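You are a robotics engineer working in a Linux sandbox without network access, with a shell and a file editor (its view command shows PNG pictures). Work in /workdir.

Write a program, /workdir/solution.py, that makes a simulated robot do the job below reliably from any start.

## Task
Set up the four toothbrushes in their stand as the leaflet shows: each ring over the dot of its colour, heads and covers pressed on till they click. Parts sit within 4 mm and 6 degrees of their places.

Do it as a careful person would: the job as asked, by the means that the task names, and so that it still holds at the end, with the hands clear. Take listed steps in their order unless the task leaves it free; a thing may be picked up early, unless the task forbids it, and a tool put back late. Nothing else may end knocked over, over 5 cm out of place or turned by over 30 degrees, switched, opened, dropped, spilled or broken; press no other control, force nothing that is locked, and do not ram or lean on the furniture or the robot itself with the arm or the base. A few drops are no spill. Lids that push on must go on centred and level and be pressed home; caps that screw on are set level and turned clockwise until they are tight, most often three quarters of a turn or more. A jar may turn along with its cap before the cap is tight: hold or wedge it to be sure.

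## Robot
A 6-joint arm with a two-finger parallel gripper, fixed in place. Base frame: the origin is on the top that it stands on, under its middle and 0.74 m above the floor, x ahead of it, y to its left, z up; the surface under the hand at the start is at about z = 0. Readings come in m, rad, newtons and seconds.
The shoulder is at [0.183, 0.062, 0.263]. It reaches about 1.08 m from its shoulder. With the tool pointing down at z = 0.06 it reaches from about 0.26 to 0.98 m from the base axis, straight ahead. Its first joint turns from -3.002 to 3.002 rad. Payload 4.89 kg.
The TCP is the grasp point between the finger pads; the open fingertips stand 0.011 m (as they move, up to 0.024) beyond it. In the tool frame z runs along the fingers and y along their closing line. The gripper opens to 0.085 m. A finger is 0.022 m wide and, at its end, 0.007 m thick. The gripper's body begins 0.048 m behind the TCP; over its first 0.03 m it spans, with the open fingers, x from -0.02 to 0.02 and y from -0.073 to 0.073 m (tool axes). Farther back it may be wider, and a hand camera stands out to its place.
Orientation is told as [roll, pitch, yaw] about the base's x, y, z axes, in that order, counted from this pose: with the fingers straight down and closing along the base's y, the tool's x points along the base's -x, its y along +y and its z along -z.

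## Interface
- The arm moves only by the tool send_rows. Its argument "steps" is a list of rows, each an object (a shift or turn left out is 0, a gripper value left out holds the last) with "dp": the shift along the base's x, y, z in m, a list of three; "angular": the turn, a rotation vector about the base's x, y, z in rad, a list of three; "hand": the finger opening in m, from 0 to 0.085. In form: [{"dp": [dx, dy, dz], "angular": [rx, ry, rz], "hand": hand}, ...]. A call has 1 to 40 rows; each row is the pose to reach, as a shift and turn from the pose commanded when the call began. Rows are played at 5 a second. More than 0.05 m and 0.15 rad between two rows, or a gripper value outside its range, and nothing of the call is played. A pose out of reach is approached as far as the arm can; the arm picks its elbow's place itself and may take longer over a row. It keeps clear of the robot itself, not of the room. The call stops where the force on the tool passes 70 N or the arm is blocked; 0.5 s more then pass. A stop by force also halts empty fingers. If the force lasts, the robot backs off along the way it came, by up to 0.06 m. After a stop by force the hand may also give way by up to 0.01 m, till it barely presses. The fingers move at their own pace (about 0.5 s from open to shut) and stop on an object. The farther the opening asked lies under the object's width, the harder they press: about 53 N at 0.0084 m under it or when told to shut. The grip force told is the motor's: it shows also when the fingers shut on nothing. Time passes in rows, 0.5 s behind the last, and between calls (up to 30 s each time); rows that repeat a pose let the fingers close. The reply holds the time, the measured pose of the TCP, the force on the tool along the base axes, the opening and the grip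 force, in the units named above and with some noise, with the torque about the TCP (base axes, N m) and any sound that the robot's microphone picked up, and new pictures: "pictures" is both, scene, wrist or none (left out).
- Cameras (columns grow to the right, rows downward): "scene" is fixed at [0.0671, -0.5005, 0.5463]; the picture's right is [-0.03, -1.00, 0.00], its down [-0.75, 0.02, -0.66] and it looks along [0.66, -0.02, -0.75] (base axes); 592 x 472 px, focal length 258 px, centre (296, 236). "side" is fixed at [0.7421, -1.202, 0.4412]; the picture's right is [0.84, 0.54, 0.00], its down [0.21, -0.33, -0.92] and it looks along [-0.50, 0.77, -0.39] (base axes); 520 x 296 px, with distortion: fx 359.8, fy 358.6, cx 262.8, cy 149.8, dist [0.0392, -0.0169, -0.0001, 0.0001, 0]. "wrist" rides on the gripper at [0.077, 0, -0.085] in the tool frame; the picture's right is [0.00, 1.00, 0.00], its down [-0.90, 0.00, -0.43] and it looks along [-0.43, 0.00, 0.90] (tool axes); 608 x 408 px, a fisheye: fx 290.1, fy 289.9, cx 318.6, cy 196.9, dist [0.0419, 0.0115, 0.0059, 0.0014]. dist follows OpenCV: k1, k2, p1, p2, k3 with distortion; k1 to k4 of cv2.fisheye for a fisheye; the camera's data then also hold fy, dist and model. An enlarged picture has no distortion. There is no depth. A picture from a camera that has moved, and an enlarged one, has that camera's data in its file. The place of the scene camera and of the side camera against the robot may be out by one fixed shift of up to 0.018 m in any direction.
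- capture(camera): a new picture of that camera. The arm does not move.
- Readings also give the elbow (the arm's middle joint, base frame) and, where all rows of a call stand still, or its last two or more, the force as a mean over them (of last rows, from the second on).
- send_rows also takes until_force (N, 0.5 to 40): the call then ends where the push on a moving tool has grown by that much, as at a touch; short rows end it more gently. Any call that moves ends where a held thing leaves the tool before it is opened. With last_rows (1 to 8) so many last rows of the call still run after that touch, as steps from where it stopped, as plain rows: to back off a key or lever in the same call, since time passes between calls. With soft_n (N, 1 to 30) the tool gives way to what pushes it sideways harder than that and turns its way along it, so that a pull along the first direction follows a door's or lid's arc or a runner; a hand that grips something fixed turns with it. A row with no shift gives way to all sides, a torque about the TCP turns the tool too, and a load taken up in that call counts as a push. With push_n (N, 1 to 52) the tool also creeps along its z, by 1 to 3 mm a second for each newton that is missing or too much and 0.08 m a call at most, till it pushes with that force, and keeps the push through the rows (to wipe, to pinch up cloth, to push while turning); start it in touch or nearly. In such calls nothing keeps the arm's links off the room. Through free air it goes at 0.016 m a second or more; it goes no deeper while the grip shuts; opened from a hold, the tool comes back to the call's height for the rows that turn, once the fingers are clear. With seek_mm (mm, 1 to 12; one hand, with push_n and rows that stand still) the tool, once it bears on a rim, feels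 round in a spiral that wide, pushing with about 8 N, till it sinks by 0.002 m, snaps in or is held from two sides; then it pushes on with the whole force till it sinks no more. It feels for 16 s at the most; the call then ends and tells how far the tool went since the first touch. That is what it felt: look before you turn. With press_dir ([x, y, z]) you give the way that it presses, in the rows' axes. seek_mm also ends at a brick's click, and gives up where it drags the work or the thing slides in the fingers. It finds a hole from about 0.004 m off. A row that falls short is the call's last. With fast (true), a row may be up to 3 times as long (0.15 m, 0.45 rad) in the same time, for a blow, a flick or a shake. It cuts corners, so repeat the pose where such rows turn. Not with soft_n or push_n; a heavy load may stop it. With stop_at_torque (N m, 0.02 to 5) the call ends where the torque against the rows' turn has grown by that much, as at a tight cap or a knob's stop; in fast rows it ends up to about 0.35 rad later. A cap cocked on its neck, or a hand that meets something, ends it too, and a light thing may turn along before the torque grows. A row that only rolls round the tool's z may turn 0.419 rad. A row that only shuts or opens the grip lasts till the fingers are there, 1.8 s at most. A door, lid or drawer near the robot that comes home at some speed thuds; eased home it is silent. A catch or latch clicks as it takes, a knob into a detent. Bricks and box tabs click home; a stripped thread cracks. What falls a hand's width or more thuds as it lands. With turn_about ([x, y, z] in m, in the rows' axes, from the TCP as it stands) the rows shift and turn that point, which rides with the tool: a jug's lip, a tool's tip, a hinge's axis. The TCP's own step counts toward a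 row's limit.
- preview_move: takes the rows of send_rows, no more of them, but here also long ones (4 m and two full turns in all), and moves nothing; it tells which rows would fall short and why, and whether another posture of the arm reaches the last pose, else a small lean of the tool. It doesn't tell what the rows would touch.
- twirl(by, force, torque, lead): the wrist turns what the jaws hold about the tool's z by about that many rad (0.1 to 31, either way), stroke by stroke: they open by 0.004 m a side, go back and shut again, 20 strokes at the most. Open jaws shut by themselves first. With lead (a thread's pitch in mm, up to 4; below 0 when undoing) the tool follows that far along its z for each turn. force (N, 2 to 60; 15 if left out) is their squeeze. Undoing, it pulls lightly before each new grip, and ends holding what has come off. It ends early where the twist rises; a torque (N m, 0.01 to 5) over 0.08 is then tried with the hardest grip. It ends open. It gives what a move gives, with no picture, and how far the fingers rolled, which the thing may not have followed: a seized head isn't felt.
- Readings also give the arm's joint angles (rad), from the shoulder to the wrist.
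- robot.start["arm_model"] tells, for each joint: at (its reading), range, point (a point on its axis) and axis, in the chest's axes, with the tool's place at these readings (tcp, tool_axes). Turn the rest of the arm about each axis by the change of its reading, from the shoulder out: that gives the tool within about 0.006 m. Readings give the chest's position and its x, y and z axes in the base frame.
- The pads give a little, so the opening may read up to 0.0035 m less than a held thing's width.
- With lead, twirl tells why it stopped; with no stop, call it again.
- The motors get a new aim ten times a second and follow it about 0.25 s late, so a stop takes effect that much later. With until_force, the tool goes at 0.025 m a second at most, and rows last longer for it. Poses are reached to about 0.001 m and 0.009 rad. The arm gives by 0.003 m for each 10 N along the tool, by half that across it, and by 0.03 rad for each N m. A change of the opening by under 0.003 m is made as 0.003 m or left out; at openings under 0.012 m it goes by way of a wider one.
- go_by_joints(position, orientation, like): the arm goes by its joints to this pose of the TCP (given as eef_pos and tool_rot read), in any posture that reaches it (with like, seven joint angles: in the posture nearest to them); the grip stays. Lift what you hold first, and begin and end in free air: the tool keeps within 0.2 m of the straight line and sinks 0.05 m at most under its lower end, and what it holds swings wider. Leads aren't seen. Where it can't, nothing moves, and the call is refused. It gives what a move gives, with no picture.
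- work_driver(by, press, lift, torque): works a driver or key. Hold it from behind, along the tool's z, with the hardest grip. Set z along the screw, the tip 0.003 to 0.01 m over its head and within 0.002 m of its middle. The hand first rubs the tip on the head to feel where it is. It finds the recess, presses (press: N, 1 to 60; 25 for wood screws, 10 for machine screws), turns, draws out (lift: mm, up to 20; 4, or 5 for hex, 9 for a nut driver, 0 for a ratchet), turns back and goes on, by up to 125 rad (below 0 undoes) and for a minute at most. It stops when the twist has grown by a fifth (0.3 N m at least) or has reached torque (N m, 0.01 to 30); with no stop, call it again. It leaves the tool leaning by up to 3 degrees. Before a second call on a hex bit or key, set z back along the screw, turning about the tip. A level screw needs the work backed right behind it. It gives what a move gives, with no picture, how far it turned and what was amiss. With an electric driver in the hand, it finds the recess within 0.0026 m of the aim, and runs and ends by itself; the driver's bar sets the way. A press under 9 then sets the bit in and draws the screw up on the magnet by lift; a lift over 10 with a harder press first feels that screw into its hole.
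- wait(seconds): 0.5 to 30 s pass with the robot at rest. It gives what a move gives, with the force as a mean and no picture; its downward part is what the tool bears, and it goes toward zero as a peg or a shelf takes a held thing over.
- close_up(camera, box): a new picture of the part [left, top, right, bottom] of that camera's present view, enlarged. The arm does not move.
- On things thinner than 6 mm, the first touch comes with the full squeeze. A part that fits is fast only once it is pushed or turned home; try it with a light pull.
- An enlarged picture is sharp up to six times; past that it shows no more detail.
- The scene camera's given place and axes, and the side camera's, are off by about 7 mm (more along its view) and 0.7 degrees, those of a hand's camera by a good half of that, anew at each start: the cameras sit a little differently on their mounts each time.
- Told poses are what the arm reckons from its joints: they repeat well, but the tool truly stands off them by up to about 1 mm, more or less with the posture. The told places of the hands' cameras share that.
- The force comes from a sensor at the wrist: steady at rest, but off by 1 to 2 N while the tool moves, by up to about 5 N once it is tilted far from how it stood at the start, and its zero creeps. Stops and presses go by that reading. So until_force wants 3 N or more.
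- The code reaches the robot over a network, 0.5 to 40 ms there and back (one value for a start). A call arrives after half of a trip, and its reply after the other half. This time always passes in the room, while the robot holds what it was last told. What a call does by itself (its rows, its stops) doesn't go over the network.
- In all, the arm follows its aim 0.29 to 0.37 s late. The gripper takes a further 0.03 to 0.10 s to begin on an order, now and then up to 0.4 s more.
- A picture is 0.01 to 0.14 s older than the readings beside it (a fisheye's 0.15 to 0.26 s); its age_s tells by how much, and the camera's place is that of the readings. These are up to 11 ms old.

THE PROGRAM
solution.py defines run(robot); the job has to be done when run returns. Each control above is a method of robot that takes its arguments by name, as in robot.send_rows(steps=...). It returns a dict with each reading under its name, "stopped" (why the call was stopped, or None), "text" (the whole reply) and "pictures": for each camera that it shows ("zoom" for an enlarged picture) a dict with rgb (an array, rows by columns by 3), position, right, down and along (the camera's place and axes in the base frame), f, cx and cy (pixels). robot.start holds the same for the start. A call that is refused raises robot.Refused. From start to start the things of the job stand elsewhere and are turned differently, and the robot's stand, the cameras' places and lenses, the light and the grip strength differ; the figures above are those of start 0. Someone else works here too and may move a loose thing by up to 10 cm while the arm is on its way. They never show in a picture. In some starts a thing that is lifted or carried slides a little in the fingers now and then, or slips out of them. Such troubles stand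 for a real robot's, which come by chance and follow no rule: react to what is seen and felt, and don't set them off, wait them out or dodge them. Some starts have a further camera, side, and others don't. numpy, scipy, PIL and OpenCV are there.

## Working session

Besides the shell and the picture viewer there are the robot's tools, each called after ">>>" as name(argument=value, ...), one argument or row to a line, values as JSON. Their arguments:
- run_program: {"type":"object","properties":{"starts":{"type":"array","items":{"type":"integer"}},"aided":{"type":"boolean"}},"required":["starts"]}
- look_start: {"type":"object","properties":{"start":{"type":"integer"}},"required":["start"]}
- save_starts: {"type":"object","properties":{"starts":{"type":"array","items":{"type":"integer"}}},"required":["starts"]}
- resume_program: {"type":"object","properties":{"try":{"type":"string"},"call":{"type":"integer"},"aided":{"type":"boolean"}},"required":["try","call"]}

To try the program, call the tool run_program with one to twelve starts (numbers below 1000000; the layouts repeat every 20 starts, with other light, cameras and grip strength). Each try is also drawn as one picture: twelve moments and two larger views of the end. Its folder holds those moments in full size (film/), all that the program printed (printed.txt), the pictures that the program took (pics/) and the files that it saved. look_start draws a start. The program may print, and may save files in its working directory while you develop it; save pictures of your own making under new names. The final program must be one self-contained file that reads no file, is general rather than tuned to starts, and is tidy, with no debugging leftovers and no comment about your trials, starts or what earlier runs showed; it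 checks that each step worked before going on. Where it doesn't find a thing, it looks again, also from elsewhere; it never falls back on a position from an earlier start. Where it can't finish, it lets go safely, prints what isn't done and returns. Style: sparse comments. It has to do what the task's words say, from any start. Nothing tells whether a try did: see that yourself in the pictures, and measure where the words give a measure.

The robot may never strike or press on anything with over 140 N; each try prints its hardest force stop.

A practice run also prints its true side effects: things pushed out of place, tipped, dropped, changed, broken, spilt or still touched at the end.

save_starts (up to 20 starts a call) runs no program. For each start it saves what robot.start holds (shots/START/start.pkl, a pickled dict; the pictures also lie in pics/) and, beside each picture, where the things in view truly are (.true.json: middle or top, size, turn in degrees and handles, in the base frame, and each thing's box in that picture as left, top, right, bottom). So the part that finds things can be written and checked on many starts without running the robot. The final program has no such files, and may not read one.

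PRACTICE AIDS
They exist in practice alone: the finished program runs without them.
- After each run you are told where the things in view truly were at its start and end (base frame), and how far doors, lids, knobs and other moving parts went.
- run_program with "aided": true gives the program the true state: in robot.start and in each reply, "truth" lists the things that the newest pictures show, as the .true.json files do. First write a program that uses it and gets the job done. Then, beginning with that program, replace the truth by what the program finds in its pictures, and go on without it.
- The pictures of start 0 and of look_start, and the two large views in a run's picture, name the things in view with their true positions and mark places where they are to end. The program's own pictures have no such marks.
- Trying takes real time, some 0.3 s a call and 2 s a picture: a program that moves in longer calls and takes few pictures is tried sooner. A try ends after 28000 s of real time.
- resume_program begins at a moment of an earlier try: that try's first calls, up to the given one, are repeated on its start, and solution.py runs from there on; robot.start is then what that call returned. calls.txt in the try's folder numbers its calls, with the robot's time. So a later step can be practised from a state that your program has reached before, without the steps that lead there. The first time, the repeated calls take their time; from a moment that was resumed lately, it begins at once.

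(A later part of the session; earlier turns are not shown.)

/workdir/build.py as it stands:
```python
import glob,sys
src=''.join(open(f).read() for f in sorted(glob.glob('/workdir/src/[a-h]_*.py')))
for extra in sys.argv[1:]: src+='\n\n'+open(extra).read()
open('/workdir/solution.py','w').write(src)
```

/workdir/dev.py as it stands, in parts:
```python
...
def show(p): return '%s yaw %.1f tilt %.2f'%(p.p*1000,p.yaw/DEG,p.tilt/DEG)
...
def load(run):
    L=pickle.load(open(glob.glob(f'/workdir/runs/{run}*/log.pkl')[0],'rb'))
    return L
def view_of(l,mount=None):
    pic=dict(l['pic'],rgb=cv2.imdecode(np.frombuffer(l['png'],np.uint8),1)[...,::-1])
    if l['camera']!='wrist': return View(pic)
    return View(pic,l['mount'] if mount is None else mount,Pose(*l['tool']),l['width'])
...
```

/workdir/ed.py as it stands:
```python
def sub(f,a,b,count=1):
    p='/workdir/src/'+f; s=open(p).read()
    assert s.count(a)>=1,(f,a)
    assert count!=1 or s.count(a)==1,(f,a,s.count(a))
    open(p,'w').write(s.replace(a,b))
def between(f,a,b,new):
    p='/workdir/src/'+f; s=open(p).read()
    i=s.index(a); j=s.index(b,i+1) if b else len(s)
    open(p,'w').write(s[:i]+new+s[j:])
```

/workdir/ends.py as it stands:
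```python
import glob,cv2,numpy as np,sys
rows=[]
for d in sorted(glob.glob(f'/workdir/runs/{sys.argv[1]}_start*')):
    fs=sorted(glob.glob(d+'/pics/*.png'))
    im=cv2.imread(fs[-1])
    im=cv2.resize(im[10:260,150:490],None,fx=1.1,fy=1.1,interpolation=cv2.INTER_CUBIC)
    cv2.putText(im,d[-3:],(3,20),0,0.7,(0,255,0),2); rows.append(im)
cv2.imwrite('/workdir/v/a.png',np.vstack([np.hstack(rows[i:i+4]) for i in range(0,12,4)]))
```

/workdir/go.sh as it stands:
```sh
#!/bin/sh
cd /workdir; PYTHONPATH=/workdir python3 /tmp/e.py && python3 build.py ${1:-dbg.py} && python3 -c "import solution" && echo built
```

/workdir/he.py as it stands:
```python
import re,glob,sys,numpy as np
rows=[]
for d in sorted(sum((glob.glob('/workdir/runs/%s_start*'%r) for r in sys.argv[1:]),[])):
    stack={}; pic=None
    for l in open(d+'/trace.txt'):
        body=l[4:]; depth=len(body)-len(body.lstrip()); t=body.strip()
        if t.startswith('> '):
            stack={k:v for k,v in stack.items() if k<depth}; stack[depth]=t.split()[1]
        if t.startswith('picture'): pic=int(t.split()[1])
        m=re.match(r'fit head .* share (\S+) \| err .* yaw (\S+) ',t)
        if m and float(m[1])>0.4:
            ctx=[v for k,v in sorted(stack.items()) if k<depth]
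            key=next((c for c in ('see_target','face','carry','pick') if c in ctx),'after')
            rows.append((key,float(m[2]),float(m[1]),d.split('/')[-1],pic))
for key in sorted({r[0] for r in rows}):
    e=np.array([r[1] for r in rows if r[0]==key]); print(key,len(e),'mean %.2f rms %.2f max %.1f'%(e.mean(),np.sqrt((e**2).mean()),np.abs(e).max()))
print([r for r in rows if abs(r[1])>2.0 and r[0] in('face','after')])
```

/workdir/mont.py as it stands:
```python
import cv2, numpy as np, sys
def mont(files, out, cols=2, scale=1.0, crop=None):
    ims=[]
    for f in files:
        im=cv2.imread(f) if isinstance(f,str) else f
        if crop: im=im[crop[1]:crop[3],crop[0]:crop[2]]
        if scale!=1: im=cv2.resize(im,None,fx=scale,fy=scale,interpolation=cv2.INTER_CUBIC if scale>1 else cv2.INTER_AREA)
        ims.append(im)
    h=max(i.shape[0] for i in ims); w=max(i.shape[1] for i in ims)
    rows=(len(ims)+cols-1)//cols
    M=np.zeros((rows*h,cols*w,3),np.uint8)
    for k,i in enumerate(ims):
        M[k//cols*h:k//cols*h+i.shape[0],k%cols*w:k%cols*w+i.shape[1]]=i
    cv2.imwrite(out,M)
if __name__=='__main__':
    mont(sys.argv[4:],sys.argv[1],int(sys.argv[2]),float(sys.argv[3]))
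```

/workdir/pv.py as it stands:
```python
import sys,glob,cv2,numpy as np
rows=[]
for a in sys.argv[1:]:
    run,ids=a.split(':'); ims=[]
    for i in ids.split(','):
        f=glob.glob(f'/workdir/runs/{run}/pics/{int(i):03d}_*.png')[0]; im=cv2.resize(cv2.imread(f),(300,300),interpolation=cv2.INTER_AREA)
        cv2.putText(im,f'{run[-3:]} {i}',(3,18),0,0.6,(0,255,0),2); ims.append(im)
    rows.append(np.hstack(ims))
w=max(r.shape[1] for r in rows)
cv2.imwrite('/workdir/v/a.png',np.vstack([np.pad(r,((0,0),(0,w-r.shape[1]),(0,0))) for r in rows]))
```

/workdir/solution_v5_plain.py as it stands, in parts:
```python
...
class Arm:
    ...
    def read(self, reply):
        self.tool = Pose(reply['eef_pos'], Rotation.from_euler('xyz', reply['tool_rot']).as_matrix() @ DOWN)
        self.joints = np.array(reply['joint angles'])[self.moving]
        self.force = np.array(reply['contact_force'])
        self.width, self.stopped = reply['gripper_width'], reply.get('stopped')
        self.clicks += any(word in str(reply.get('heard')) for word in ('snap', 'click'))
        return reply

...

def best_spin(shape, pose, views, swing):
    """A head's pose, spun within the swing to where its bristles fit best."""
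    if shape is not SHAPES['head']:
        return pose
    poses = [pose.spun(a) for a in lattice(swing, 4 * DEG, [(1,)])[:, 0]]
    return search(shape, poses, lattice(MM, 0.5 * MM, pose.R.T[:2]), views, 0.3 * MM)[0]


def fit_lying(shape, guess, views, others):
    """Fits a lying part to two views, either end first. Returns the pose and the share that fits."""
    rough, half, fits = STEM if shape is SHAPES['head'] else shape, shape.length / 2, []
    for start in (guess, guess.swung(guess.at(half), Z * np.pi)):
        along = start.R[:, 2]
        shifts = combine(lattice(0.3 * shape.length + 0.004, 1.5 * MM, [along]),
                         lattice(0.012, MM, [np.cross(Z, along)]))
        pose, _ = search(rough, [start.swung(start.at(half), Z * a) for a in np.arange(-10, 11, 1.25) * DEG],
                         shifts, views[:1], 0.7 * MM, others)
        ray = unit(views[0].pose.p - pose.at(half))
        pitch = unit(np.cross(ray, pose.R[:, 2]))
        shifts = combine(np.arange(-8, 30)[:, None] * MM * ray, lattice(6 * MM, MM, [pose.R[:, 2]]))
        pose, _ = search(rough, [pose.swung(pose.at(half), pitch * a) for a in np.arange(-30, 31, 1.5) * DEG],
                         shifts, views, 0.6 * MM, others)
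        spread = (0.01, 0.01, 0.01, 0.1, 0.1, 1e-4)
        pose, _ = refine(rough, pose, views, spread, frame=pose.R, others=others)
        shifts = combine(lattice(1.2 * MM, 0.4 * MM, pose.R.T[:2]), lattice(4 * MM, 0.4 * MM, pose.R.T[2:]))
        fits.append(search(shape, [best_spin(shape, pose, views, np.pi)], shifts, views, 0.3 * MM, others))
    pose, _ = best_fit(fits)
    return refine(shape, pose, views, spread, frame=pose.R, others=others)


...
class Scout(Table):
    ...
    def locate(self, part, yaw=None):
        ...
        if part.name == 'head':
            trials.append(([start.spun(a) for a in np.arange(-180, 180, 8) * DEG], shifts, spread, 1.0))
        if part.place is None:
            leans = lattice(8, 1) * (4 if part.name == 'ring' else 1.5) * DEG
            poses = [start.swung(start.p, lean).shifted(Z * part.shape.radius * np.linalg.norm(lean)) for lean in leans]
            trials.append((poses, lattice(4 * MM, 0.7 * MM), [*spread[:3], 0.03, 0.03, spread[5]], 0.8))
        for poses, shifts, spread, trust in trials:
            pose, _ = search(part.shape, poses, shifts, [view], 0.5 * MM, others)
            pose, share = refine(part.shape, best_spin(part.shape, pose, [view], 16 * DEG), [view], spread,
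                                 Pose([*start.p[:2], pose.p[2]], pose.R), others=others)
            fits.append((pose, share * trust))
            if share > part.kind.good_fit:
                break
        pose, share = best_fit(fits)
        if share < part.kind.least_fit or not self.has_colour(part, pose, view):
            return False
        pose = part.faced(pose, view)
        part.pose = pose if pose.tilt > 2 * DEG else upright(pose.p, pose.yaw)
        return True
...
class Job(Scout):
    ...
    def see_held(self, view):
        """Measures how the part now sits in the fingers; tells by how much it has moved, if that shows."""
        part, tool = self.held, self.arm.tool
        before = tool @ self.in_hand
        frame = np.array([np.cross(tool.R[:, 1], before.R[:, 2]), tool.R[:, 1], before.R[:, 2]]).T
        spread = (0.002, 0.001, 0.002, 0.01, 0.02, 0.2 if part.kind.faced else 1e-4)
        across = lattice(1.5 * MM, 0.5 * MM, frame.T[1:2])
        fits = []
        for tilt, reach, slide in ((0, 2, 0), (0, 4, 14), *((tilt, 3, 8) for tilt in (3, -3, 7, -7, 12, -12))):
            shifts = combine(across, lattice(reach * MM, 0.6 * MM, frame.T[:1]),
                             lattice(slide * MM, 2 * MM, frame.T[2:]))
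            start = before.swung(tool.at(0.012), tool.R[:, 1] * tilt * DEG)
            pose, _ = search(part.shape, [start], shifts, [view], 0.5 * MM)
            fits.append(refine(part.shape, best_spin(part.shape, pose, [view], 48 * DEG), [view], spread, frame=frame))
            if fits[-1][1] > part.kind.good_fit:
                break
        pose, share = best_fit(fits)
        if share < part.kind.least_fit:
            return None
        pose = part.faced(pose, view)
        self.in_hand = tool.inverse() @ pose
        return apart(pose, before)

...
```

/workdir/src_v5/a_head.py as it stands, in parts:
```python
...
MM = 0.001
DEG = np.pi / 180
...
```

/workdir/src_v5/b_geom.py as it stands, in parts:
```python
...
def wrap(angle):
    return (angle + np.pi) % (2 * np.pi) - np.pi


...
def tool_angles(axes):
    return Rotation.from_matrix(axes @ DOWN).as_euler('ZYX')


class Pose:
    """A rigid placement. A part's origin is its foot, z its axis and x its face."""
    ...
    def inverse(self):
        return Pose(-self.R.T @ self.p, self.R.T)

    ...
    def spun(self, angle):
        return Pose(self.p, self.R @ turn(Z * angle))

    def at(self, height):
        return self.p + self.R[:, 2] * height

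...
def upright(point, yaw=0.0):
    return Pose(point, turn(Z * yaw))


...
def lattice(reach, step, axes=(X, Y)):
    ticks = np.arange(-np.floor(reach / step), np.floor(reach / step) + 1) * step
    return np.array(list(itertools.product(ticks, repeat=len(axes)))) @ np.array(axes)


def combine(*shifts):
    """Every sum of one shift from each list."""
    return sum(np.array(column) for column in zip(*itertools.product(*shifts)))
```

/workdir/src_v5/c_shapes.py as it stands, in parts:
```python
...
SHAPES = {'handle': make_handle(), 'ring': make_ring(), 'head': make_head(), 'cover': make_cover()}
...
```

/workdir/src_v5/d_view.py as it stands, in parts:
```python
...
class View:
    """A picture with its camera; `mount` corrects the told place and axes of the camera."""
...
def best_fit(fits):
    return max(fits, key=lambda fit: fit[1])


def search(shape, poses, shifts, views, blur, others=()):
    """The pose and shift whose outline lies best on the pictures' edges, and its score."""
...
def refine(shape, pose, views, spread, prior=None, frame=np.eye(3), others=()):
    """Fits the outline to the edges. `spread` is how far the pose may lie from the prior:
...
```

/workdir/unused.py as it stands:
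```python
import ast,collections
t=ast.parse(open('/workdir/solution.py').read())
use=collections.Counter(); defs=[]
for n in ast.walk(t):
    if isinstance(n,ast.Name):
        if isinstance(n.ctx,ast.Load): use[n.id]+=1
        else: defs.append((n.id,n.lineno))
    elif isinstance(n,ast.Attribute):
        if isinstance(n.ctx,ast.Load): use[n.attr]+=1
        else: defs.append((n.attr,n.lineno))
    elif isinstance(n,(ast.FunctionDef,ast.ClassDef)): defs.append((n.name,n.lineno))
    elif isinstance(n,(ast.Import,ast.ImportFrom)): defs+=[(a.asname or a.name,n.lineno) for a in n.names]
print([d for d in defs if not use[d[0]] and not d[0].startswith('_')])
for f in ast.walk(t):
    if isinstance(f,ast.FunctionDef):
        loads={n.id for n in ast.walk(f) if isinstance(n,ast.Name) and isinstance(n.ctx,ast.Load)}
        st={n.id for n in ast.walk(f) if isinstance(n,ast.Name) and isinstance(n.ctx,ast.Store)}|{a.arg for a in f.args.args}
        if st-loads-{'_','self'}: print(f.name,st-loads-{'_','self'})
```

>>> run_program(
  starts=[255,275],
  aided=true,
)

```text
start 255: the program ran to its end; ended at 632 s after 388 calls; force stops 0; side effects: none; picture: runs/046_start255/film.png
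truly, at the start (base frame, m): toothbrush stand middle [0.345, -0.506, 0.018], turned -20.0 degrees; toothbrush handle middle [0.227, -0.842, 0.078], turned 77.0 degrees; blue marker ring middle [0.352, -0.743, 0.008], turned 51.0 degrees; toothbrush handle middle [0.241, -0.783, 0.078], turned 77.0 degrees; pink marker ring middle [0.301, -0.858, 0.008], turned 77.0 degrees; toothbrush handle middle [0.254, -0.725, 0.078], turned 77.0 degrees; green marker ring middle [0.341, -0.683, 0.008], turned 77.0 degrees; toothbrush handle middle [0.267, -0.666, 0.078], turned 77.0 degrees; orange marker ring middle [0.359, -0.824, 0.004], turned -17.0 degrees; sonic brush head middle [0.319, -0.305, 0.037], turned 85.0 degrees; travel cover middle [0.242, -0.298, 0.047], turned 85.0 degrees; sonic brush head middle [0.324, -0.245, 0.037], turned 85.0 degrees; travel cover middle [0.247, -0.238, 0.047], turned 85.0 degrees; sonic brush head middle [0.329, -0.185, 0.037], turned 85.0 degrees; travel cover middle [0.253, -0.178, 0.047], turned 85.0 degrees; sonic brush head middle [0.335, -0.125, 0.037], turned 85.0 degrees
truly, at the end (base frame, m): toothbrush stand middle [0.345, -0.506, 0.018], turned -20.0 degrees; toothbrush handle middle [0.43, -0.537, 0.082], turned -21.0 degrees; blue marker ring middle [0.261, -0.475, 0.13], turned -58.0 degrees; toothbrush handle middle [0.373, -0.517, 0.082], turned -22.0 degrees; pink marker ring middle [0.316, -0.495, 0.13], turned -158.0 degrees; toothbrush handle middle [0.316, -0.495, 0.082], turned -20.0 degrees; green marker ring middle [0.374, -0.517, 0.13], turned -127.0 degrees; toothbrush handle middle [0.261, -0.475, 0.082], turned -20.0 degrees; orange marker ring middle [0.43, -0.537, 0.13], turned -178.0 degrees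; sonic brush head middle [0.26, -0.476, 0.168], turned -21.0 degrees; travel cover middle [0.261, -0.475, 0.163], turned -101.0 degrees; sonic brush head middle [0.316, -0.496, 0.168], turned -20.0 degrees; travel cover middle [0.316, -0.495, 0.163], turned -21.0 degrees; sonic brush head middle [0.373, -0.518, 0.168], turned -20.0 degrees; travel cover middle [0.373, -0.517, 0.163], turned -50.0 degrees; sonic brush head middle [0.43, -0.538, 0.168], turned -20.0 degrees
real 874 s, cpu 33 s, pictures 88

start 275: the program ran to its end; ended at 645 s after 388 calls; force stops 0; side effects: none; picture: runs/046_start275/film.png
truly, at the start (base frame, m): toothbrush stand middle [0.345, -0.506, 0.018], turned -20.0 degrees; toothbrush handle middle [0.227, -0.842, 0.078], turned 77.0 degrees; blue marker ring middle [0.352, -0.743, 0.008], turned 51.0 degrees; toothbrush handle middle [0.241, -0.783, 0.078], turned 77.0 degrees; pink marker ring middle [0.301, -0.858, 0.008], turned 77.0 degrees; toothbrush handle middle [0.254, -0.725, 0.078], turned 77.0 degrees; green marker ring middle [0.341, -0.683, 0.008], turned 77.0 degrees; toothbrush handle middle [0.267, -0.666, 0.078], turned 77.0 degrees; orange marker ring middle [0.359, -0.824, 0.004], turned -17.0 degrees; sonic brush head middle [0.319, -0.305, 0.037], turned 85.0 degrees; travel cover middle [0.242, -0.298, 0.047], turned 85.0 degrees; sonic brush head middle [0.324, -0.245, 0.037], turned 85.0 degrees; travel cover middle [0.247, -0.238, 0.047], turned 85.0 degrees; sonic brush head middle [0.329, -0.185, 0.037], turned 85.0 degrees; travel cover middle [0.253, -0.178, 0.047], turned 85.0 degrees; sonic brush head middle [0.335, -0.125, 0.037], turned 85.0 degrees
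truly, at the end (base frame, m): toothbrush stand middle [0.345, -0.506, 0.018], turned -20.0 degrees; toothbrush handle middle [0.43, -0.537, 0.082], turned -21.0 degrees; blue marker ring middle [0.261, -0.474, 0.13], turned -89.0 degrees; toothbrush handle middle [0.373, -0.516, 0.082], turned -19.0 degrees; pink marker ring middle [0.317, -0.496, 0.13], turned -65.0 degrees; toothbrush handle middle [0.317, -0.496, 0.082], turned -19.0 degrees; green marker ring middle [0.373, -0.516, 0.13], turned -5.0 degrees; toothbrush handle middle [0.261, -0.474, 0.082], turned -19.0 degrees; orange marker ring middle [0.43, -0.537, 0.13], turned -117.0 degrees; sonic brush head middle [0.261, -0.474, 0.168], turned -21.0 degrees; travel cover middle [0.261, -0.474, 0.163], turned -101.0 degrees; sonic brush head middle [0.317, -0.497, 0.168], turned -21.0 degrees; travel cover middle [0.317, -0.496, 0.163], turned -21.0 degrees; sonic brush head middle [0.373, -0.516, 0.168], turned -21.0 degrees; travel cover middle [0.373, -0.516, 0.163], turned -48.0 degrees; sonic brush head middle [0.429, -0.537, 0.168], turned -20.0 degrees
real 891 s, cpu 33 s, pictures 87
```

```bash
cd /workdir && python3 build.py && md5sum solution.py; python3 he.py 046; for d in runs/046_start*; do echo "== $d: snaps $(grep -c snap $d/trace.txt) ; $(grep -E '! |left the tool|NEW' $d/trace.txt | cut -c1-130 | head -6 | tr '\n' '|')"; grep -A3 "> see_held" $d/trace.txt | grep -E "^ *[0-9]+ +=" | awk '{printf "%s ",$3}'; echo; done; awk '/picture 53/,/picture 58/' runs/044_start213/trace.txt | cut -c1-140 | head -50
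```

```text
fa25fd548127f8207e74a7ac17d44c7d  solution.py
after 8 mean 0.07 rms 0.21 max 0.3
carry 8 mean -0.05 rms 0.38 max 0.7
face 8 mean -0.09 rms 0.22 max 0.4
pick 9 mean -0.17 rms 0.22 max 0.4
see_target 9 mean 0.12 rms 0.30 max 0.5
[]
== runs/046_start255: snaps 8 ; 
0.0020 0.0006 0.0011 0.0008 0.0019 0.0005 0.0020 0.0017 0.0009 0.0006 0.0024 0.0014 0.0011 0.0004 True 0.0007 0.0008 True 0.0012 0.0005 True 0.0007 0.0007 True 0.0009 0.0006 0.0004 0.0008 
== runs/046_start275: snaps 8 ; 
0.0017 0.0007 0.0012 0.0006 0.0012 0.0008 0.0010 0.0005 0.0008 0.0008 0.0014 0.0012 0.0010 0.0005 True 0.0022 0.0009 True 0.0009 0.0004 True 0.0010 0.0002 True 0.0008 0.0009 0.0007 0.0011 
202       picture 53
202       > see_held 
202        fit head [ 339.3 -573.   182.9] yaw -28.3 tilt 0.3 share 0.55 | err [ 0.4 -0.9  0.6] yaw 0.7 (tilt 0)
202        = 0.0006
202       > see_target head 1 
202        fit handle [ 338.7 -572.4    8.4] yaw -29.3 tilt 0.0 share 0.65 | err [ 0.7 -1.4 -0.1] yaw -0.3 (tilt 0)
202        = [-0.3 -0.6  0. ]
202       = [ 338.7 -572.4  135.4] yaw -28.7 tilt 0.0
202      > enter head
203       . 3 rows [ 338.8 -571.8  190.7] F [-0.2 -0.5  0.3] w 12.9  
204       . 2 rows [ 338.8 -571.5  190.9] F [-0.3 -0.7  0.2] w 12.9  
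205       . 2 rows [ 338.4 -572.7  190.7] F [-0.1 -0.5  0.5] w 12.9  
206       . 2 rows [ 338.1 -571.9  190.7] F [ 0.1 -0.4 -0.1] w 12.9  
207       . 2 rows [ 337.9 -572.   184.4] F [-0.3 -0.4  0.2] w 12.9  
208       . 2 rows [ 338.1 -572.1  183.2] F [-0.1 -0.5  2. ] w 12.9  
208       = True
208     > face head
209      picture 54
209      > see_held 
209       fit head [ 338.2 -572.2  150.1] yaw -29.1 tilt 0.7 share 0.61 | err [-0.  -1.5  0.8] yaw -0.1 (tilt 1)
209       = 0.0006
209      = True
209     > press head
210      . 2 rows [ 338.  -572.8  181.5] F [-0.2 -0.2  7.6] w 12.9  
211      . 2 rows [ 338.  -572.   176.2] F [-0.2 -0.8  4.4] w 12.9  
212      . 2 rows [ 338.2 -572.9  174.9] F [-0.3 -0.3 10.5] w 12.9  
213      . 2 rows [ 337.9 -572.9  173.8] F [-0.2  0.  16.9] w 12.9  
214      . 2 rows [ 338.1 -573.7  172.8] F [-0.5  0.8 23.6] w 12.9  
215      . 2 rows [ 338.  -573.5  168.1] F [-0.4  0.7 21.6] w 12.9 snap 
216      . 2 rows [ 337.9 -572.3  168.3] F [ 0.1 -1.1  3.2] w 12.9  
216     > release
217      . 3 rows [ 337.6 -572.3  167.3] F [-0.4 -0.7 -0.1] w 23.5  
218      . 5 rows [ 337.  -572.4  237.8] F [-0.3 -0.3 -0.3] w 24.1  
218     > check_handle 1
218      > locate handle None
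219       picture 55
219       fit handle [ 338.7 -572.6    8.4] yaw -29.3 tilt 0.1 share 0.76 | err [ 0.6 -1.5 -0.1] yaw -0.3 (tilt 0)
219       button -29.5 err -0.5
219       = True
219     > confirm head
219      > locate head
220       picture 56
220       fit head [ 338.7 -572.5  136.1] yaw -34.0 tilt 0.6 share 0.58 | err [ 1.  -0.6  0.9] yaw -5.0 (tilt 1)
220       = True
220    > fit_on head 1
220     > pick head
220      > plan_grip head
220       = grip [ 0.   0.  32.5] [-135.    0.    0.]
221      . 1 rows [ 339.  -572.8  240.3] F [-0.3 -0.2 -0.6] w 23.5  
221      > confirm head
```

```bash
cd /workdir && cat > hy.py <<'E'
from dev import *
import json
H=SHAPES['head']
def scan(v,pose,spread,frame=np.eye(3),truth=None):
    for a in range(-12,13,3):
        p,_=search(H,[pose.spun(a*DEG)],lattice(MM,0.5*MM,pose.R.T[:2]),[v],0.3*MM)
        q,s=refine(H,p,[v],spread,frame=frame)
        print('  start %+3d search %.3f -> yaw %.1f tilt %.1f z %.1f share %.3f'%(a,_,q.yaw/DEG,q.tilt/DEG,q.p[2]/MM,s))
L=load('044_start213')
for i in (56,):
    v=view_of(L[i]); n,p,R,q=L[i]['fits'][-1]; print(i,show(Pose(p,R)),q)
    scan(v,upright(p,-29*DEG),[0.0005,0.0005,0.01,0.015,0.015,0.3])
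# plain run: rebuild the calibration from its pictures
def pic(run,i):
    f=glob.glob(f'/workdir/runs/{run}/pics/{i:03d}_*.png')[0]
    return dict(json.load(open(f[:-3]+'json')),rgb=cv2.imread(f)[...,::-1])
L=load('046_start255'); mount=L[-1]['mount']; l=L[-1]
eye=Pose(*l['tool']).inverse()@view_of(l).told
stand=upright((0.345,-0.506,0),-110*DEG)
for i,z,w in ((256,0.149,0.013),(268,0.135,0.024)):
    v=View(pic('045_start255',i),mount); v.tool,v.opening=v.told@eye.inverse(),w
    st=upright((0.2605,-0.475,z),-110*DEG)
    pose,_=search(H,[st],combine(lattice(4*MM,0.5*MM),lattice(4*MM,MM,[Z])),[v],0.5*MM)
    print(i,show(pose),_); scan(v,pose,(0.002,0.002,0.002,0.015,0.015,0.2))
E
python3 hy.py
```

```text
56 [ 338.69 -572.46  136.12] yaw -34.0 tilt 0.59 0.5817496600332726
  start -12 search 0.650 -> yaw -34.8 tilt 0.8 z 137.3 share 0.589
  start  -9 search 0.679 -> yaw -34.6 tilt 0.8 z 137.3 share 0.590
  start  -6 search 0.693 -> yaw -34.4 tilt 0.7 z 136.8 share 0.590
  start  -3 search 0.684 -> yaw -29.6 tilt 0.5 z 137.1 share 0.688
  start  +0 search 0.673 -> yaw -29.5 tilt 0.5 z 137.0 share 0.695
  start  +3 search 0.641 -> yaw -29.5 tilt 0.5 z 135.9 share 0.700
  start  +6 search 0.600 -> yaw -29.5 tilt 0.5 z 135.8 share 0.700
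  start  +9 search 0.589 -> yaw -13.9 tilt 0.6 z 137.5 share 0.488
  start +12 search 0.586 -> yaw -13.7 tilt 0.5 z 136.9 share 0.494
256 [ 260.5 -475.   149. ] yaw -110.0 tilt 0.00 0.5628622303396523
  start -12 search 0.580 -> yaw -124.5 tilt 0.0 z 149.0 share 0.459
  start  -9 search 0.608 -> yaw -110.9 tilt 0.6 z 149.5 share 0.635
  start  -6 search 0.602 -> yaw -110.9 tilt 0.6 z 149.5 share 0.638
  start  -3 search 0.626 -> yaw -110.9 tilt 0.6 z 149.5 share 0.638
  start  +0 search 0.649 -> yaw -110.9 tilt 0.6 z 149.5 share 0.639
  start  +3 search 0.634 -> yaw -110.8 tilt 0.6 z 149.4 share 0.638
  start  +6 search 0.619 -> yaw -110.8 tilt 0.6 z 149.4 share 0.638
  start  +9 search 0.590 -> yaw -110.8 tilt 0.6 z 149.5 share 0.638
  start +12 search 0.572 -> yaw -110.7 tilt 0.6 z 149.4 share 0.638
268 [ 260.  -474.5  133. ] yaw -110.0 tilt 0.00 0.7102556225714843
  start -12 search 0.689 -> yaw -113.9 tilt 0.6 z 134.2 share 0.769
  start  -9 search 0.733 -> yaw -113.9 tilt 0.6 z 134.2 share 0.768
  start  -6 search 0.781 -> yaw -113.9 tilt 0.6 z 134.2 share 0.768
  start  -3 search 0.774 -> yaw -113.8 tilt 0.6 z 134.2 share 0.768
  start  +0 search 0.758 -> yaw -113.8 tilt 0.6 z 134.2 share 0.763
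  start  +3 search 0.687 -> yaw -113.8 tilt 0.6 z 134.2 share 0.764
  start  +6 search 0.660 -> yaw -113.8 tilt 0.6 z 134.2 share 0.769
  start  +9 search 0.641 -> yaw -109.6 tilt 0.6 z 133.9 share 0.576
  start +12 search 0.632 -> yaw -97.4 tilt 0.6 z 134.1 share 0.509
```

```bash
cd /workdir && cat > /tmp/m.py <<'E'
import sys; sys.path.insert(0,'/workdir')
from dev import *
import json
def pic(run,i):
    f=glob.glob(f'/workdir/runs/{run}/pics/{i:03d}_*.png')[0]
    return dict(json.load(open(f[:-3]+'json')),rgb=cv2.imread(f)[...,::-1])
L=load('046_start255'); mount=L[-1]['mount']; l=L[-1]
eye=Pose(*l['tool']).inverse()@view_of(l).told
H=SHAPES['head']
for ids,xy in (((249,256,267,268),(0.2605,-0.475)),((277,282,291,292),(0.3165,-0.495)),((304,309,319,320),(0.373,-0.5165)),((335,342,353,354),(0.43,-0.538))):
  for i,z,w in zip(ids,(0.183,0.149,0.135,0.135),(0.013,0.013,0.024,0.024)):
    v=View(pic('045_start255',i),mount); v.tool,v.opening=v.told@eye.inverse(),w
    st=upright((*xy,z),-110*DEG)
    pose,_=search(H,[st],combine(lattice(4*MM,0.5*MM),lattice(4*MM,MM,[Z])),[v],0.5*MM)
    q,s=best_fit(refine(H,search(H,[pose.spun(a*DEG)],lattice(MM,0.5*MM),[v],0.3*MM)[0],[v],(0.002,0.002,0.002,0.015,0.015,0.2)) for a in (-6,0,6))
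    print(i,'tool',tool_angles(v.tool.R)/DEG,'head %.1f share %.2f'%(q.yaw/DEG,s))
E
python3 /tmp/m.py
```

```text
249 tool [114.91   0.01   0.31] head -110.6 share 0.56
256 tool [114.92  -0.33   0.82] head -110.9 share 0.64
267 tool [114.93  -0.56   0.59] head -113.7 share 0.74
268 tool [114.93  -0.56   0.59] head -113.8 share 0.77
277 tool [114.61  -0.16   0.29] head -110.6 share 0.58
282 tool [114.63  -0.61   0.14] head -110.8 share 0.64
291 tool [114.66  -1.14  -0.1 ] head -110.8 share 0.75
292 tool [114.66  -1.15  -0.1 ] head -110.6 share 0.77
304 tool [24.41  0.19 -0.18] head -110.2 share 0.61
309 tool [24.4   0.01  0.4 ] head -110.1 share 0.62
319 tool [24.4   0.03  0.27] head -110.3 share 0.74
320 tool [24.39  0.03  0.28] head -110.1 share 0.76
335 tool [129.42  -0.02   0.03] head -110.2 share 0.62
342 tool [129.42   0.87  -0.55] head -110.1 share 0.63
353 tool [130.95   0.65  -0.11] head -107.9 share 0.73
354 tool [130.94   0.65  -0.11] head -107.9 share 0.74
```

```bash
cd /workdir; cat > hy2.py <<'E'
from dev import *
from multiprocessing import Pool
H=SHAPES['head']
def one(d):
    rng=np.random.default_rng(1); out=[]
    for i,l in enumerate(pickle.load(open(d+'/log.pkl','rb'))):
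        F=[f for f in l['fits'] if f[0]=='head' and f[3]>0.5]
        if not F or not l['truth'] or l['camera']!='wrist' or (l['held'] and l['held'][0]!='head'): continue
        _,p,R,q=max(F,key=lambda f:f[3]); pose=Pose(p,R); T=[t for t in l['truth'] if 'head' in t['name']]
        if pose.tilt>0.1 or not T: continue
        t=min(T,key=lambda t:np.linalg.norm(t['centre']-pose.at(0.033)))
        if np.linalg.norm(t['centre']-pose.at(0.033))>0.004: continue
        v=view_of(l); true=t['yaw']*DEG-np.pi/2
        for k in range(2):
            st=upright(p+rng.normal(0,0.3*MM,3),true+rng.normal(0,2*DEG))
            poses=[st.spun(a) for a in lattice(16*DEG,4*DEG,[(1,)])[:,0]]
            b=search(H,poses,lattice(MM,0.5*MM,st.R.T[:2]),[v],0.3*MM)[0]
            sp=(0.002,0.001,0.002,0.01,0.02,0.2) if l['held'] else (0.0005,0.0005,0.01,0.015,0.015,0.3)
            fits=[refine(H,b.spun(a*DEG),[v],sp) for a in (0,5,-5)]
            out.append((bool(l['held']),wrap(fits[0][0].yaw-true)/DEG,wrap(best_fit(fits)[0].yaw-true)/DEG))
    return out
if __name__=='__main__':
    E=np.array(sum(Pool(4).map(one,sorted(glob.glob('/workdir/runs/04[246]_start*'))),[]))
    for h in (0,1):
        for j in (1,2):
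            e=E[E[:,0]==h,j]; print('held' if h else 'free','single' if j==1 else 'three ',len(e),'rms %.2f'%np.sqrt((e**2).mean()),np.sort(abs(e))[-8:])
E
OMP_NUM_THREADS=1 timeout 550 python3 hy2.py
```

```text
free single 428 rms 0.43 [0.8  0.81 0.85 0.89 0.92 1.03 1.03 5.48]
free three  428 rms 0.34 [0.78 0.8  0.81 0.84 0.89 0.92 0.92 1.08]
held single 420 rms 0.76 [1.25 1.26 1.27 1.29 4.55 4.96 4.98 9.29]
held three  420 rms 0.46 [1.13 1.14 1.14 1.18 1.21 1.24 1.25 1.31]
```

```bash
cd /workdir && grep -n "best_spin" src/*.py && cat > /tmp/e.py <<'E'
from ed import *
import glob,os
def where(t): return [os.path.basename(p) for p in glob.glob('/workdir/src/*.py') if t in open(p).read()][0]
def rep(a,b): sub(where(a),a,b)
rep('''def best_spin(shape, pose, views, swing):
    """A head's pose, spun within the swing to where its bristles fit best."""
    if shape is not SHAPES['head']:
        return pose
    poses = [pose.spun(a) for a in lattice(swing, 4 * DEG, [(1,)])[:, 0]]
    return search(shape, poses, lattice(MM, 0.5 * MM, pose.R.T[:2]), views, 0.3 * MM)[0]
''','''def likely_spins(shape, pose, views, swing):
    """A head's pose spun within the swing to where its bristles fit best and, as tufts look alike, to either side."""
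    if shape is not SHAPES['head']:
        return [pose]
    poses = [pose.spun(a) for a in lattice(swing, 4 * DEG, [(1,)])[:, 0]]
    best, _ = search(shape, poses, lattice(MM, 0.5 * MM, pose.R.T[:2]), views, 0.3 * MM)
    return [best.spun(a * DEG) for a in (0, 5, -5)]
''')
rep('''[best_spin(shape, pose, views, np.pi)]''','''likely_spins(shape, pose, views, np.pi)''')
rep('''            pose, share = refine(part.shape, best_spin(part.shape, pose, [view], 16 * DEG), [view], spread,
                                 Pose([*start.p[:2], pose.p[2]], pose.R), others=others)
''','''            prior = Pose([*start.p[:2], pose.p[2]], pose.R)
            pose, share = best_fit(refine(part.shape, spun, [view], spread, prior, others=others)
                                   for spun in likely_spins(part.shape, pose, [view], 16 * DEG))
''')
rep('''            fits.append(refine(part.shape, best_spin(part.shape, pose, [view], 48 * DEG), [view], spread, frame=frame))
''','''            fits.append(best_fit(refine(part.shape, spun, [view], spread, frame=frame)
                                 for spun in likely_spins(part.shape, pose, [view], 48 * DEG)))
''')
E
./go.sh && python3 unused.py; awk 'length>120' solution.py | wc -l; diff solution.py solution_v5_plain.py; python3 -c "import solution"; md5sum solution.py; rm -rf src_v6; cp -r src src_v6; cp solution.py solution_v6_plain.py
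```

```text
src/g_find.py:65:def best_spin(shape, pose, views, swing):
src/g_find.py:90:        fits.append(search(shape, [best_spin(shape, pose, views, np.pi)], shifts, views, 0.3 * MM, others))
src/h_job.py:506:            pose, share = refine(part.shape, best_spin(part.shape, pose, [view], 16 * DEG), [view], spread,
src/h_job.py:629:            fits.append(refine(part.shape, best_spin(part.shape, pose, [view], 48 * DEG), [view], spread, frame=frame))
built
[]
11
727,728c727,728
< def likely_spins(shape, pose, views, swing):
<     """A head's pose spun within the swing to where its bristles fit best and, as tufts look alike, to either side."""
---
> def best_spin(shape, pose, views, swing):
>     """A head's pose, spun within the swing to where its bristles fit best."""
730c730
<         return [pose]
---
>         return pose
732,733c732
<     best, _ = search(shape, poses, lattice(MM, 0.5 * MM, pose.R.T[:2]), views, 0.3 * MM)
<     return [best.spun(a * DEG) for a in (0, 5, -5)]
---
>     return search(shape, poses, lattice(MM, 0.5 * MM, pose.R.T[:2]), views, 0.3 * MM)[0]
753c752
<         fits.append(search(shape, likely_spins(shape, pose, views, np.pi), shifts, views, 0.3 * MM, others))
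---
>         fits.append(search(shape, [best_spin(shape, pose, views, np.pi)], shifts, views, 0.3 * MM, others))
1339,1341c1338,1339
<             prior = Pose([*start.p[:2], pose.p[2]], pose.R)
<             pose, share = best_fit(refine(part.shape, spun, [view], spread, prior, others=others)
<                                    for spun in likely_spins(part.shape, pose, [view], 16 * DEG))
---
>             pose, share = refine(part.shape, best_spin(part.shape, pose, [view], 16 * DEG), [view], spread,
>                                  Pose([*start.p[:2], pose.p[2]], pose.R), others=others)
1463,1464c1461
<             fits.append(best_fit(refine(part.shape, spun, [view], spread, frame=frame)
<                                  for spun in likely_spins(part.shape, pose, [view], 48 * DEG)))
---
>             fits.append(refine(part.shape, best_spin(part.shape, pose, [view], 48 * DEG), [view], spread, frame=frame))
1890,1969d1886
< 
< 
< # ---- development wrapper: records calls, pictures and fits
< import pickle as _pk, time as _tm, traceback as _tb
< np.set_printoptions(precision=1,suppress=True,linewidth=220)
< _L=[]; _S=dict(truth=None,t=0,n=0,job=None,depth=0,cpu=_tm.process_time())
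< _F=open('trace.txt','w')
< def _say(*a): print('%3d'%_S['n'],' '*_S['depth'],*a,file=_F); _F.flush()
< def _show(p): return '%s yaw %.1f tilt %.1f'%(p.p*1000,p.yaw/DEG,p.tilt/DEG) if p else None
< _K={}
< def _watch(T,at=None):
<     j=_S['job']
<     for t in T:
<         c=np.array(t['centre']); known=_K.setdefault(t['name'],[])
<         if j and j.held and j.held.name in t['name'] and at is not None and np.linalg.norm(c-at)<np.linalg.norm(j.in_hand.at(j.held.shape.length/2))+0.01: continue
<         if not any(np.linalg.norm(c-k)<0.004 for k in known):
<             known.append(c)
<             if _S['n']>0 and not (j and j.stand and c[2]>0.07 and np.linalg.norm((j.stand(HOLES)-c)[:,:2],axis=1).min()<0.005 and t['tilt']<5): _say('NEW',t['name'],c*1000,t['yaw'],t['tilt'])
< class _Robot:
<     def __init__(s,r): s.Refused=r.Refused; s.r=r; s.start=r.start; _S['truth']=r.start.get('truth'); _watch(_S['truth'] or [])
<     def __getattr__(s,n):
<         def f(**k):
<             r=getattr(s.r,n)(**k); _S['n']+=1
<             if r.get('truth'): _S['truth']=r['truth']; _watch(r['truth'],np.array(r.get('eef_pos') or (_S['job'].arm.tool.p if _S['job'] else [0,0,0])))
<             if n=='send_rows':
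<                 _say('.',len(k['steps']),'rows',np.array(r['eef_pos'])*1000,'F',np.array(r['contact_force']),'w %.1f'%(r['gripper_width']*1000),r.get('heard') or '',(r['stopped'] or '')[:70])
<             if n in('capture','close_up'):
<                 pic=list(r['pictures'].values())[0]; j=_S['job']
<                 _L.append(dict(pic={a:b for a,b in pic.items() if a!='rgb'},png=cv2.imencode('.jpg',pic['rgb'][...,::-1],[1,97,cv2.IMWRITE_JPEG_SAMPLING_FACTOR,cv2.IMWRITE_JPEG_SAMPLING_FACTOR_444])[1].tobytes(),n=_S['n'],truth=_S['truth'],camera=k['camera'],fits=[],mount=j.arm.mount,tool=(j.arm.tool.p,j.arm.tool.R),width=j.arm.width,held=j.held and (j.held.name,j.in_hand.p.copy(),j.in_hand.R)))
<                 _say('picture',len(_L)-1)
<             return r
<         return f
< _refine=refine
< def refine(shape,pose,views,spread,*a,**k):
<     out=_refine(shape,pose,views,spread,*a,**k)
<     name=next(n for n,s in {**SHAPES,'stand':STAND,'tray':TRAY,'stem':STEM}.items() if s is shape)
<     mid=out[0].at(shape.length/2); T=[t for t in _S['truth'] or [] if name.replace('stem','head') in t['name']]; extra=''
<     if T:
<         t=min(T,key=lambda t:np.linalg.norm(t['centre']-mid)); extra='| err %s yaw %.1f (tilt %s)'%((mid-t['centre'])*1000,wrap(out[0].yaw+np.pi/2-t['yaw']*DEG)/DEG,t['tilt'])
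<     _say('fit',name,_show(out[0]),'share %.2f'%out[1],extra)
<     if _L: _L[-1]['fits'].append((name,out[0].p,out[0].R,out[1]))
<     return out
< _calibrate=calibrate
< def calibrate(*a):
<     out=_calibrate(*a); _say('mount',out[0][:3]/DEG,out[0][3:]*1000,_show(out[1])); return out
< def _brief(x):
<     if isinstance(x,Part): return (x.colour or '')+x.name
<     if isinstance(x,Pose): return _show(x)
<     if isinstance(x,View): return ''
<     if isinstance(x,list): return [_brief(y) for y in x]
<     if isinstance(x,float): return '%.4f'%x
<     if isinstance(x,np.ndarray): return x*1000
<     return x
< def _trace(name):
<     f=getattr(Job,name)
<     def g(s,*a,**k):
<         _S['job']=s; _say('>',name,*[_brief(x) for x in a if not isinstance(x,Pose)]); _S['depth']+=1
<         try:
<             out=f(s,*a,**k)
<             if name=='plan_grip': _say('= grip',out.p*1000,tool_angles(out.R)/DEG)
<             elif out is not None: _say('=',_brief(out))
<             return out
<         except Trouble as e:
<             _say('!',repr(e)); raise
<         finally: _S['depth']-=1
<     setattr(Job,name,g)
< for _n,_f in [*vars(Scout).items(),*vars(Job).items()]:
<     if callable(_f) and _n not in ('has_colour','hull','bodies','is_taken','can_stand_up','is_over','is_open','open_spots','build','report','find_face','is_on','do_step','misturns','links_clear','parking','hover','sits_right','go_up','loose_things','__init__','blocks','others','route','travel','viewpoint','look_at','overview','guesses','fence','furnish','floor','home','room','rise','member','height','fixed_views','best_spin','choose') and not _n.startswith('_'): _trace(_n)
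< _run=run
< def run(robot):
<     t=_tm.time()
<     try: _run(_Robot(robot))
<     except Exception: print(_tb.format_exc()[-200:]); _say(_tb.format_exc())
<     finally:
<         _pk.dump(_L,open('log.pkl','wb')); print('real %.0f s, cpu %.0f s, pictures %d'%(_tm.time()-t,_tm.process_time()-_S['cpu'],len(_L)))
< _see_button=see_button
< def see_button(pose,view):
<     out=_see_button(pose,view); T=[t for t in _S['truth'] or [] if 'handle' in t['name']]
<     t=T and min(T,key=lambda t:np.linalg.norm(t['centre']-pose.at(0.0735)))
<     _say('button',out and '%.1f'%(out.yaw/DEG),'err %.1f'%(wrap(out.yaw+np.pi/2-t['yaw']*DEG)/DEG) if out and t else ''); return out
c08854f044a404cab17343e6ef51e420  solution.py
```

```bash
cd /workdir && python3 build.py && rm -f trace.txt && cp solution.py solution_v6_plain.py && python3 unused.py; echo "long lines: $(awk 'length>120' solution.py | wc -l)"; echo "debug words: $(grep -c -E 'truth|pickle|_say|trace' solution.py)"; wc -l solution.py; tail -9 solution.py; python3 -c "import solution"; md5sum solution.py
```

```text
[('run', 1882)]
long lines: 0
debug words: 0
1889 solution.py

def run(robot):
    job = Job(robot)
    try:
        job.work()
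    except Exception as trouble:
        print(f'The job is not finished: {trouble}.')
        job.give_up()
    job.report()
59acf9d13d6721440cc4186b569c12ed  solution.py
```

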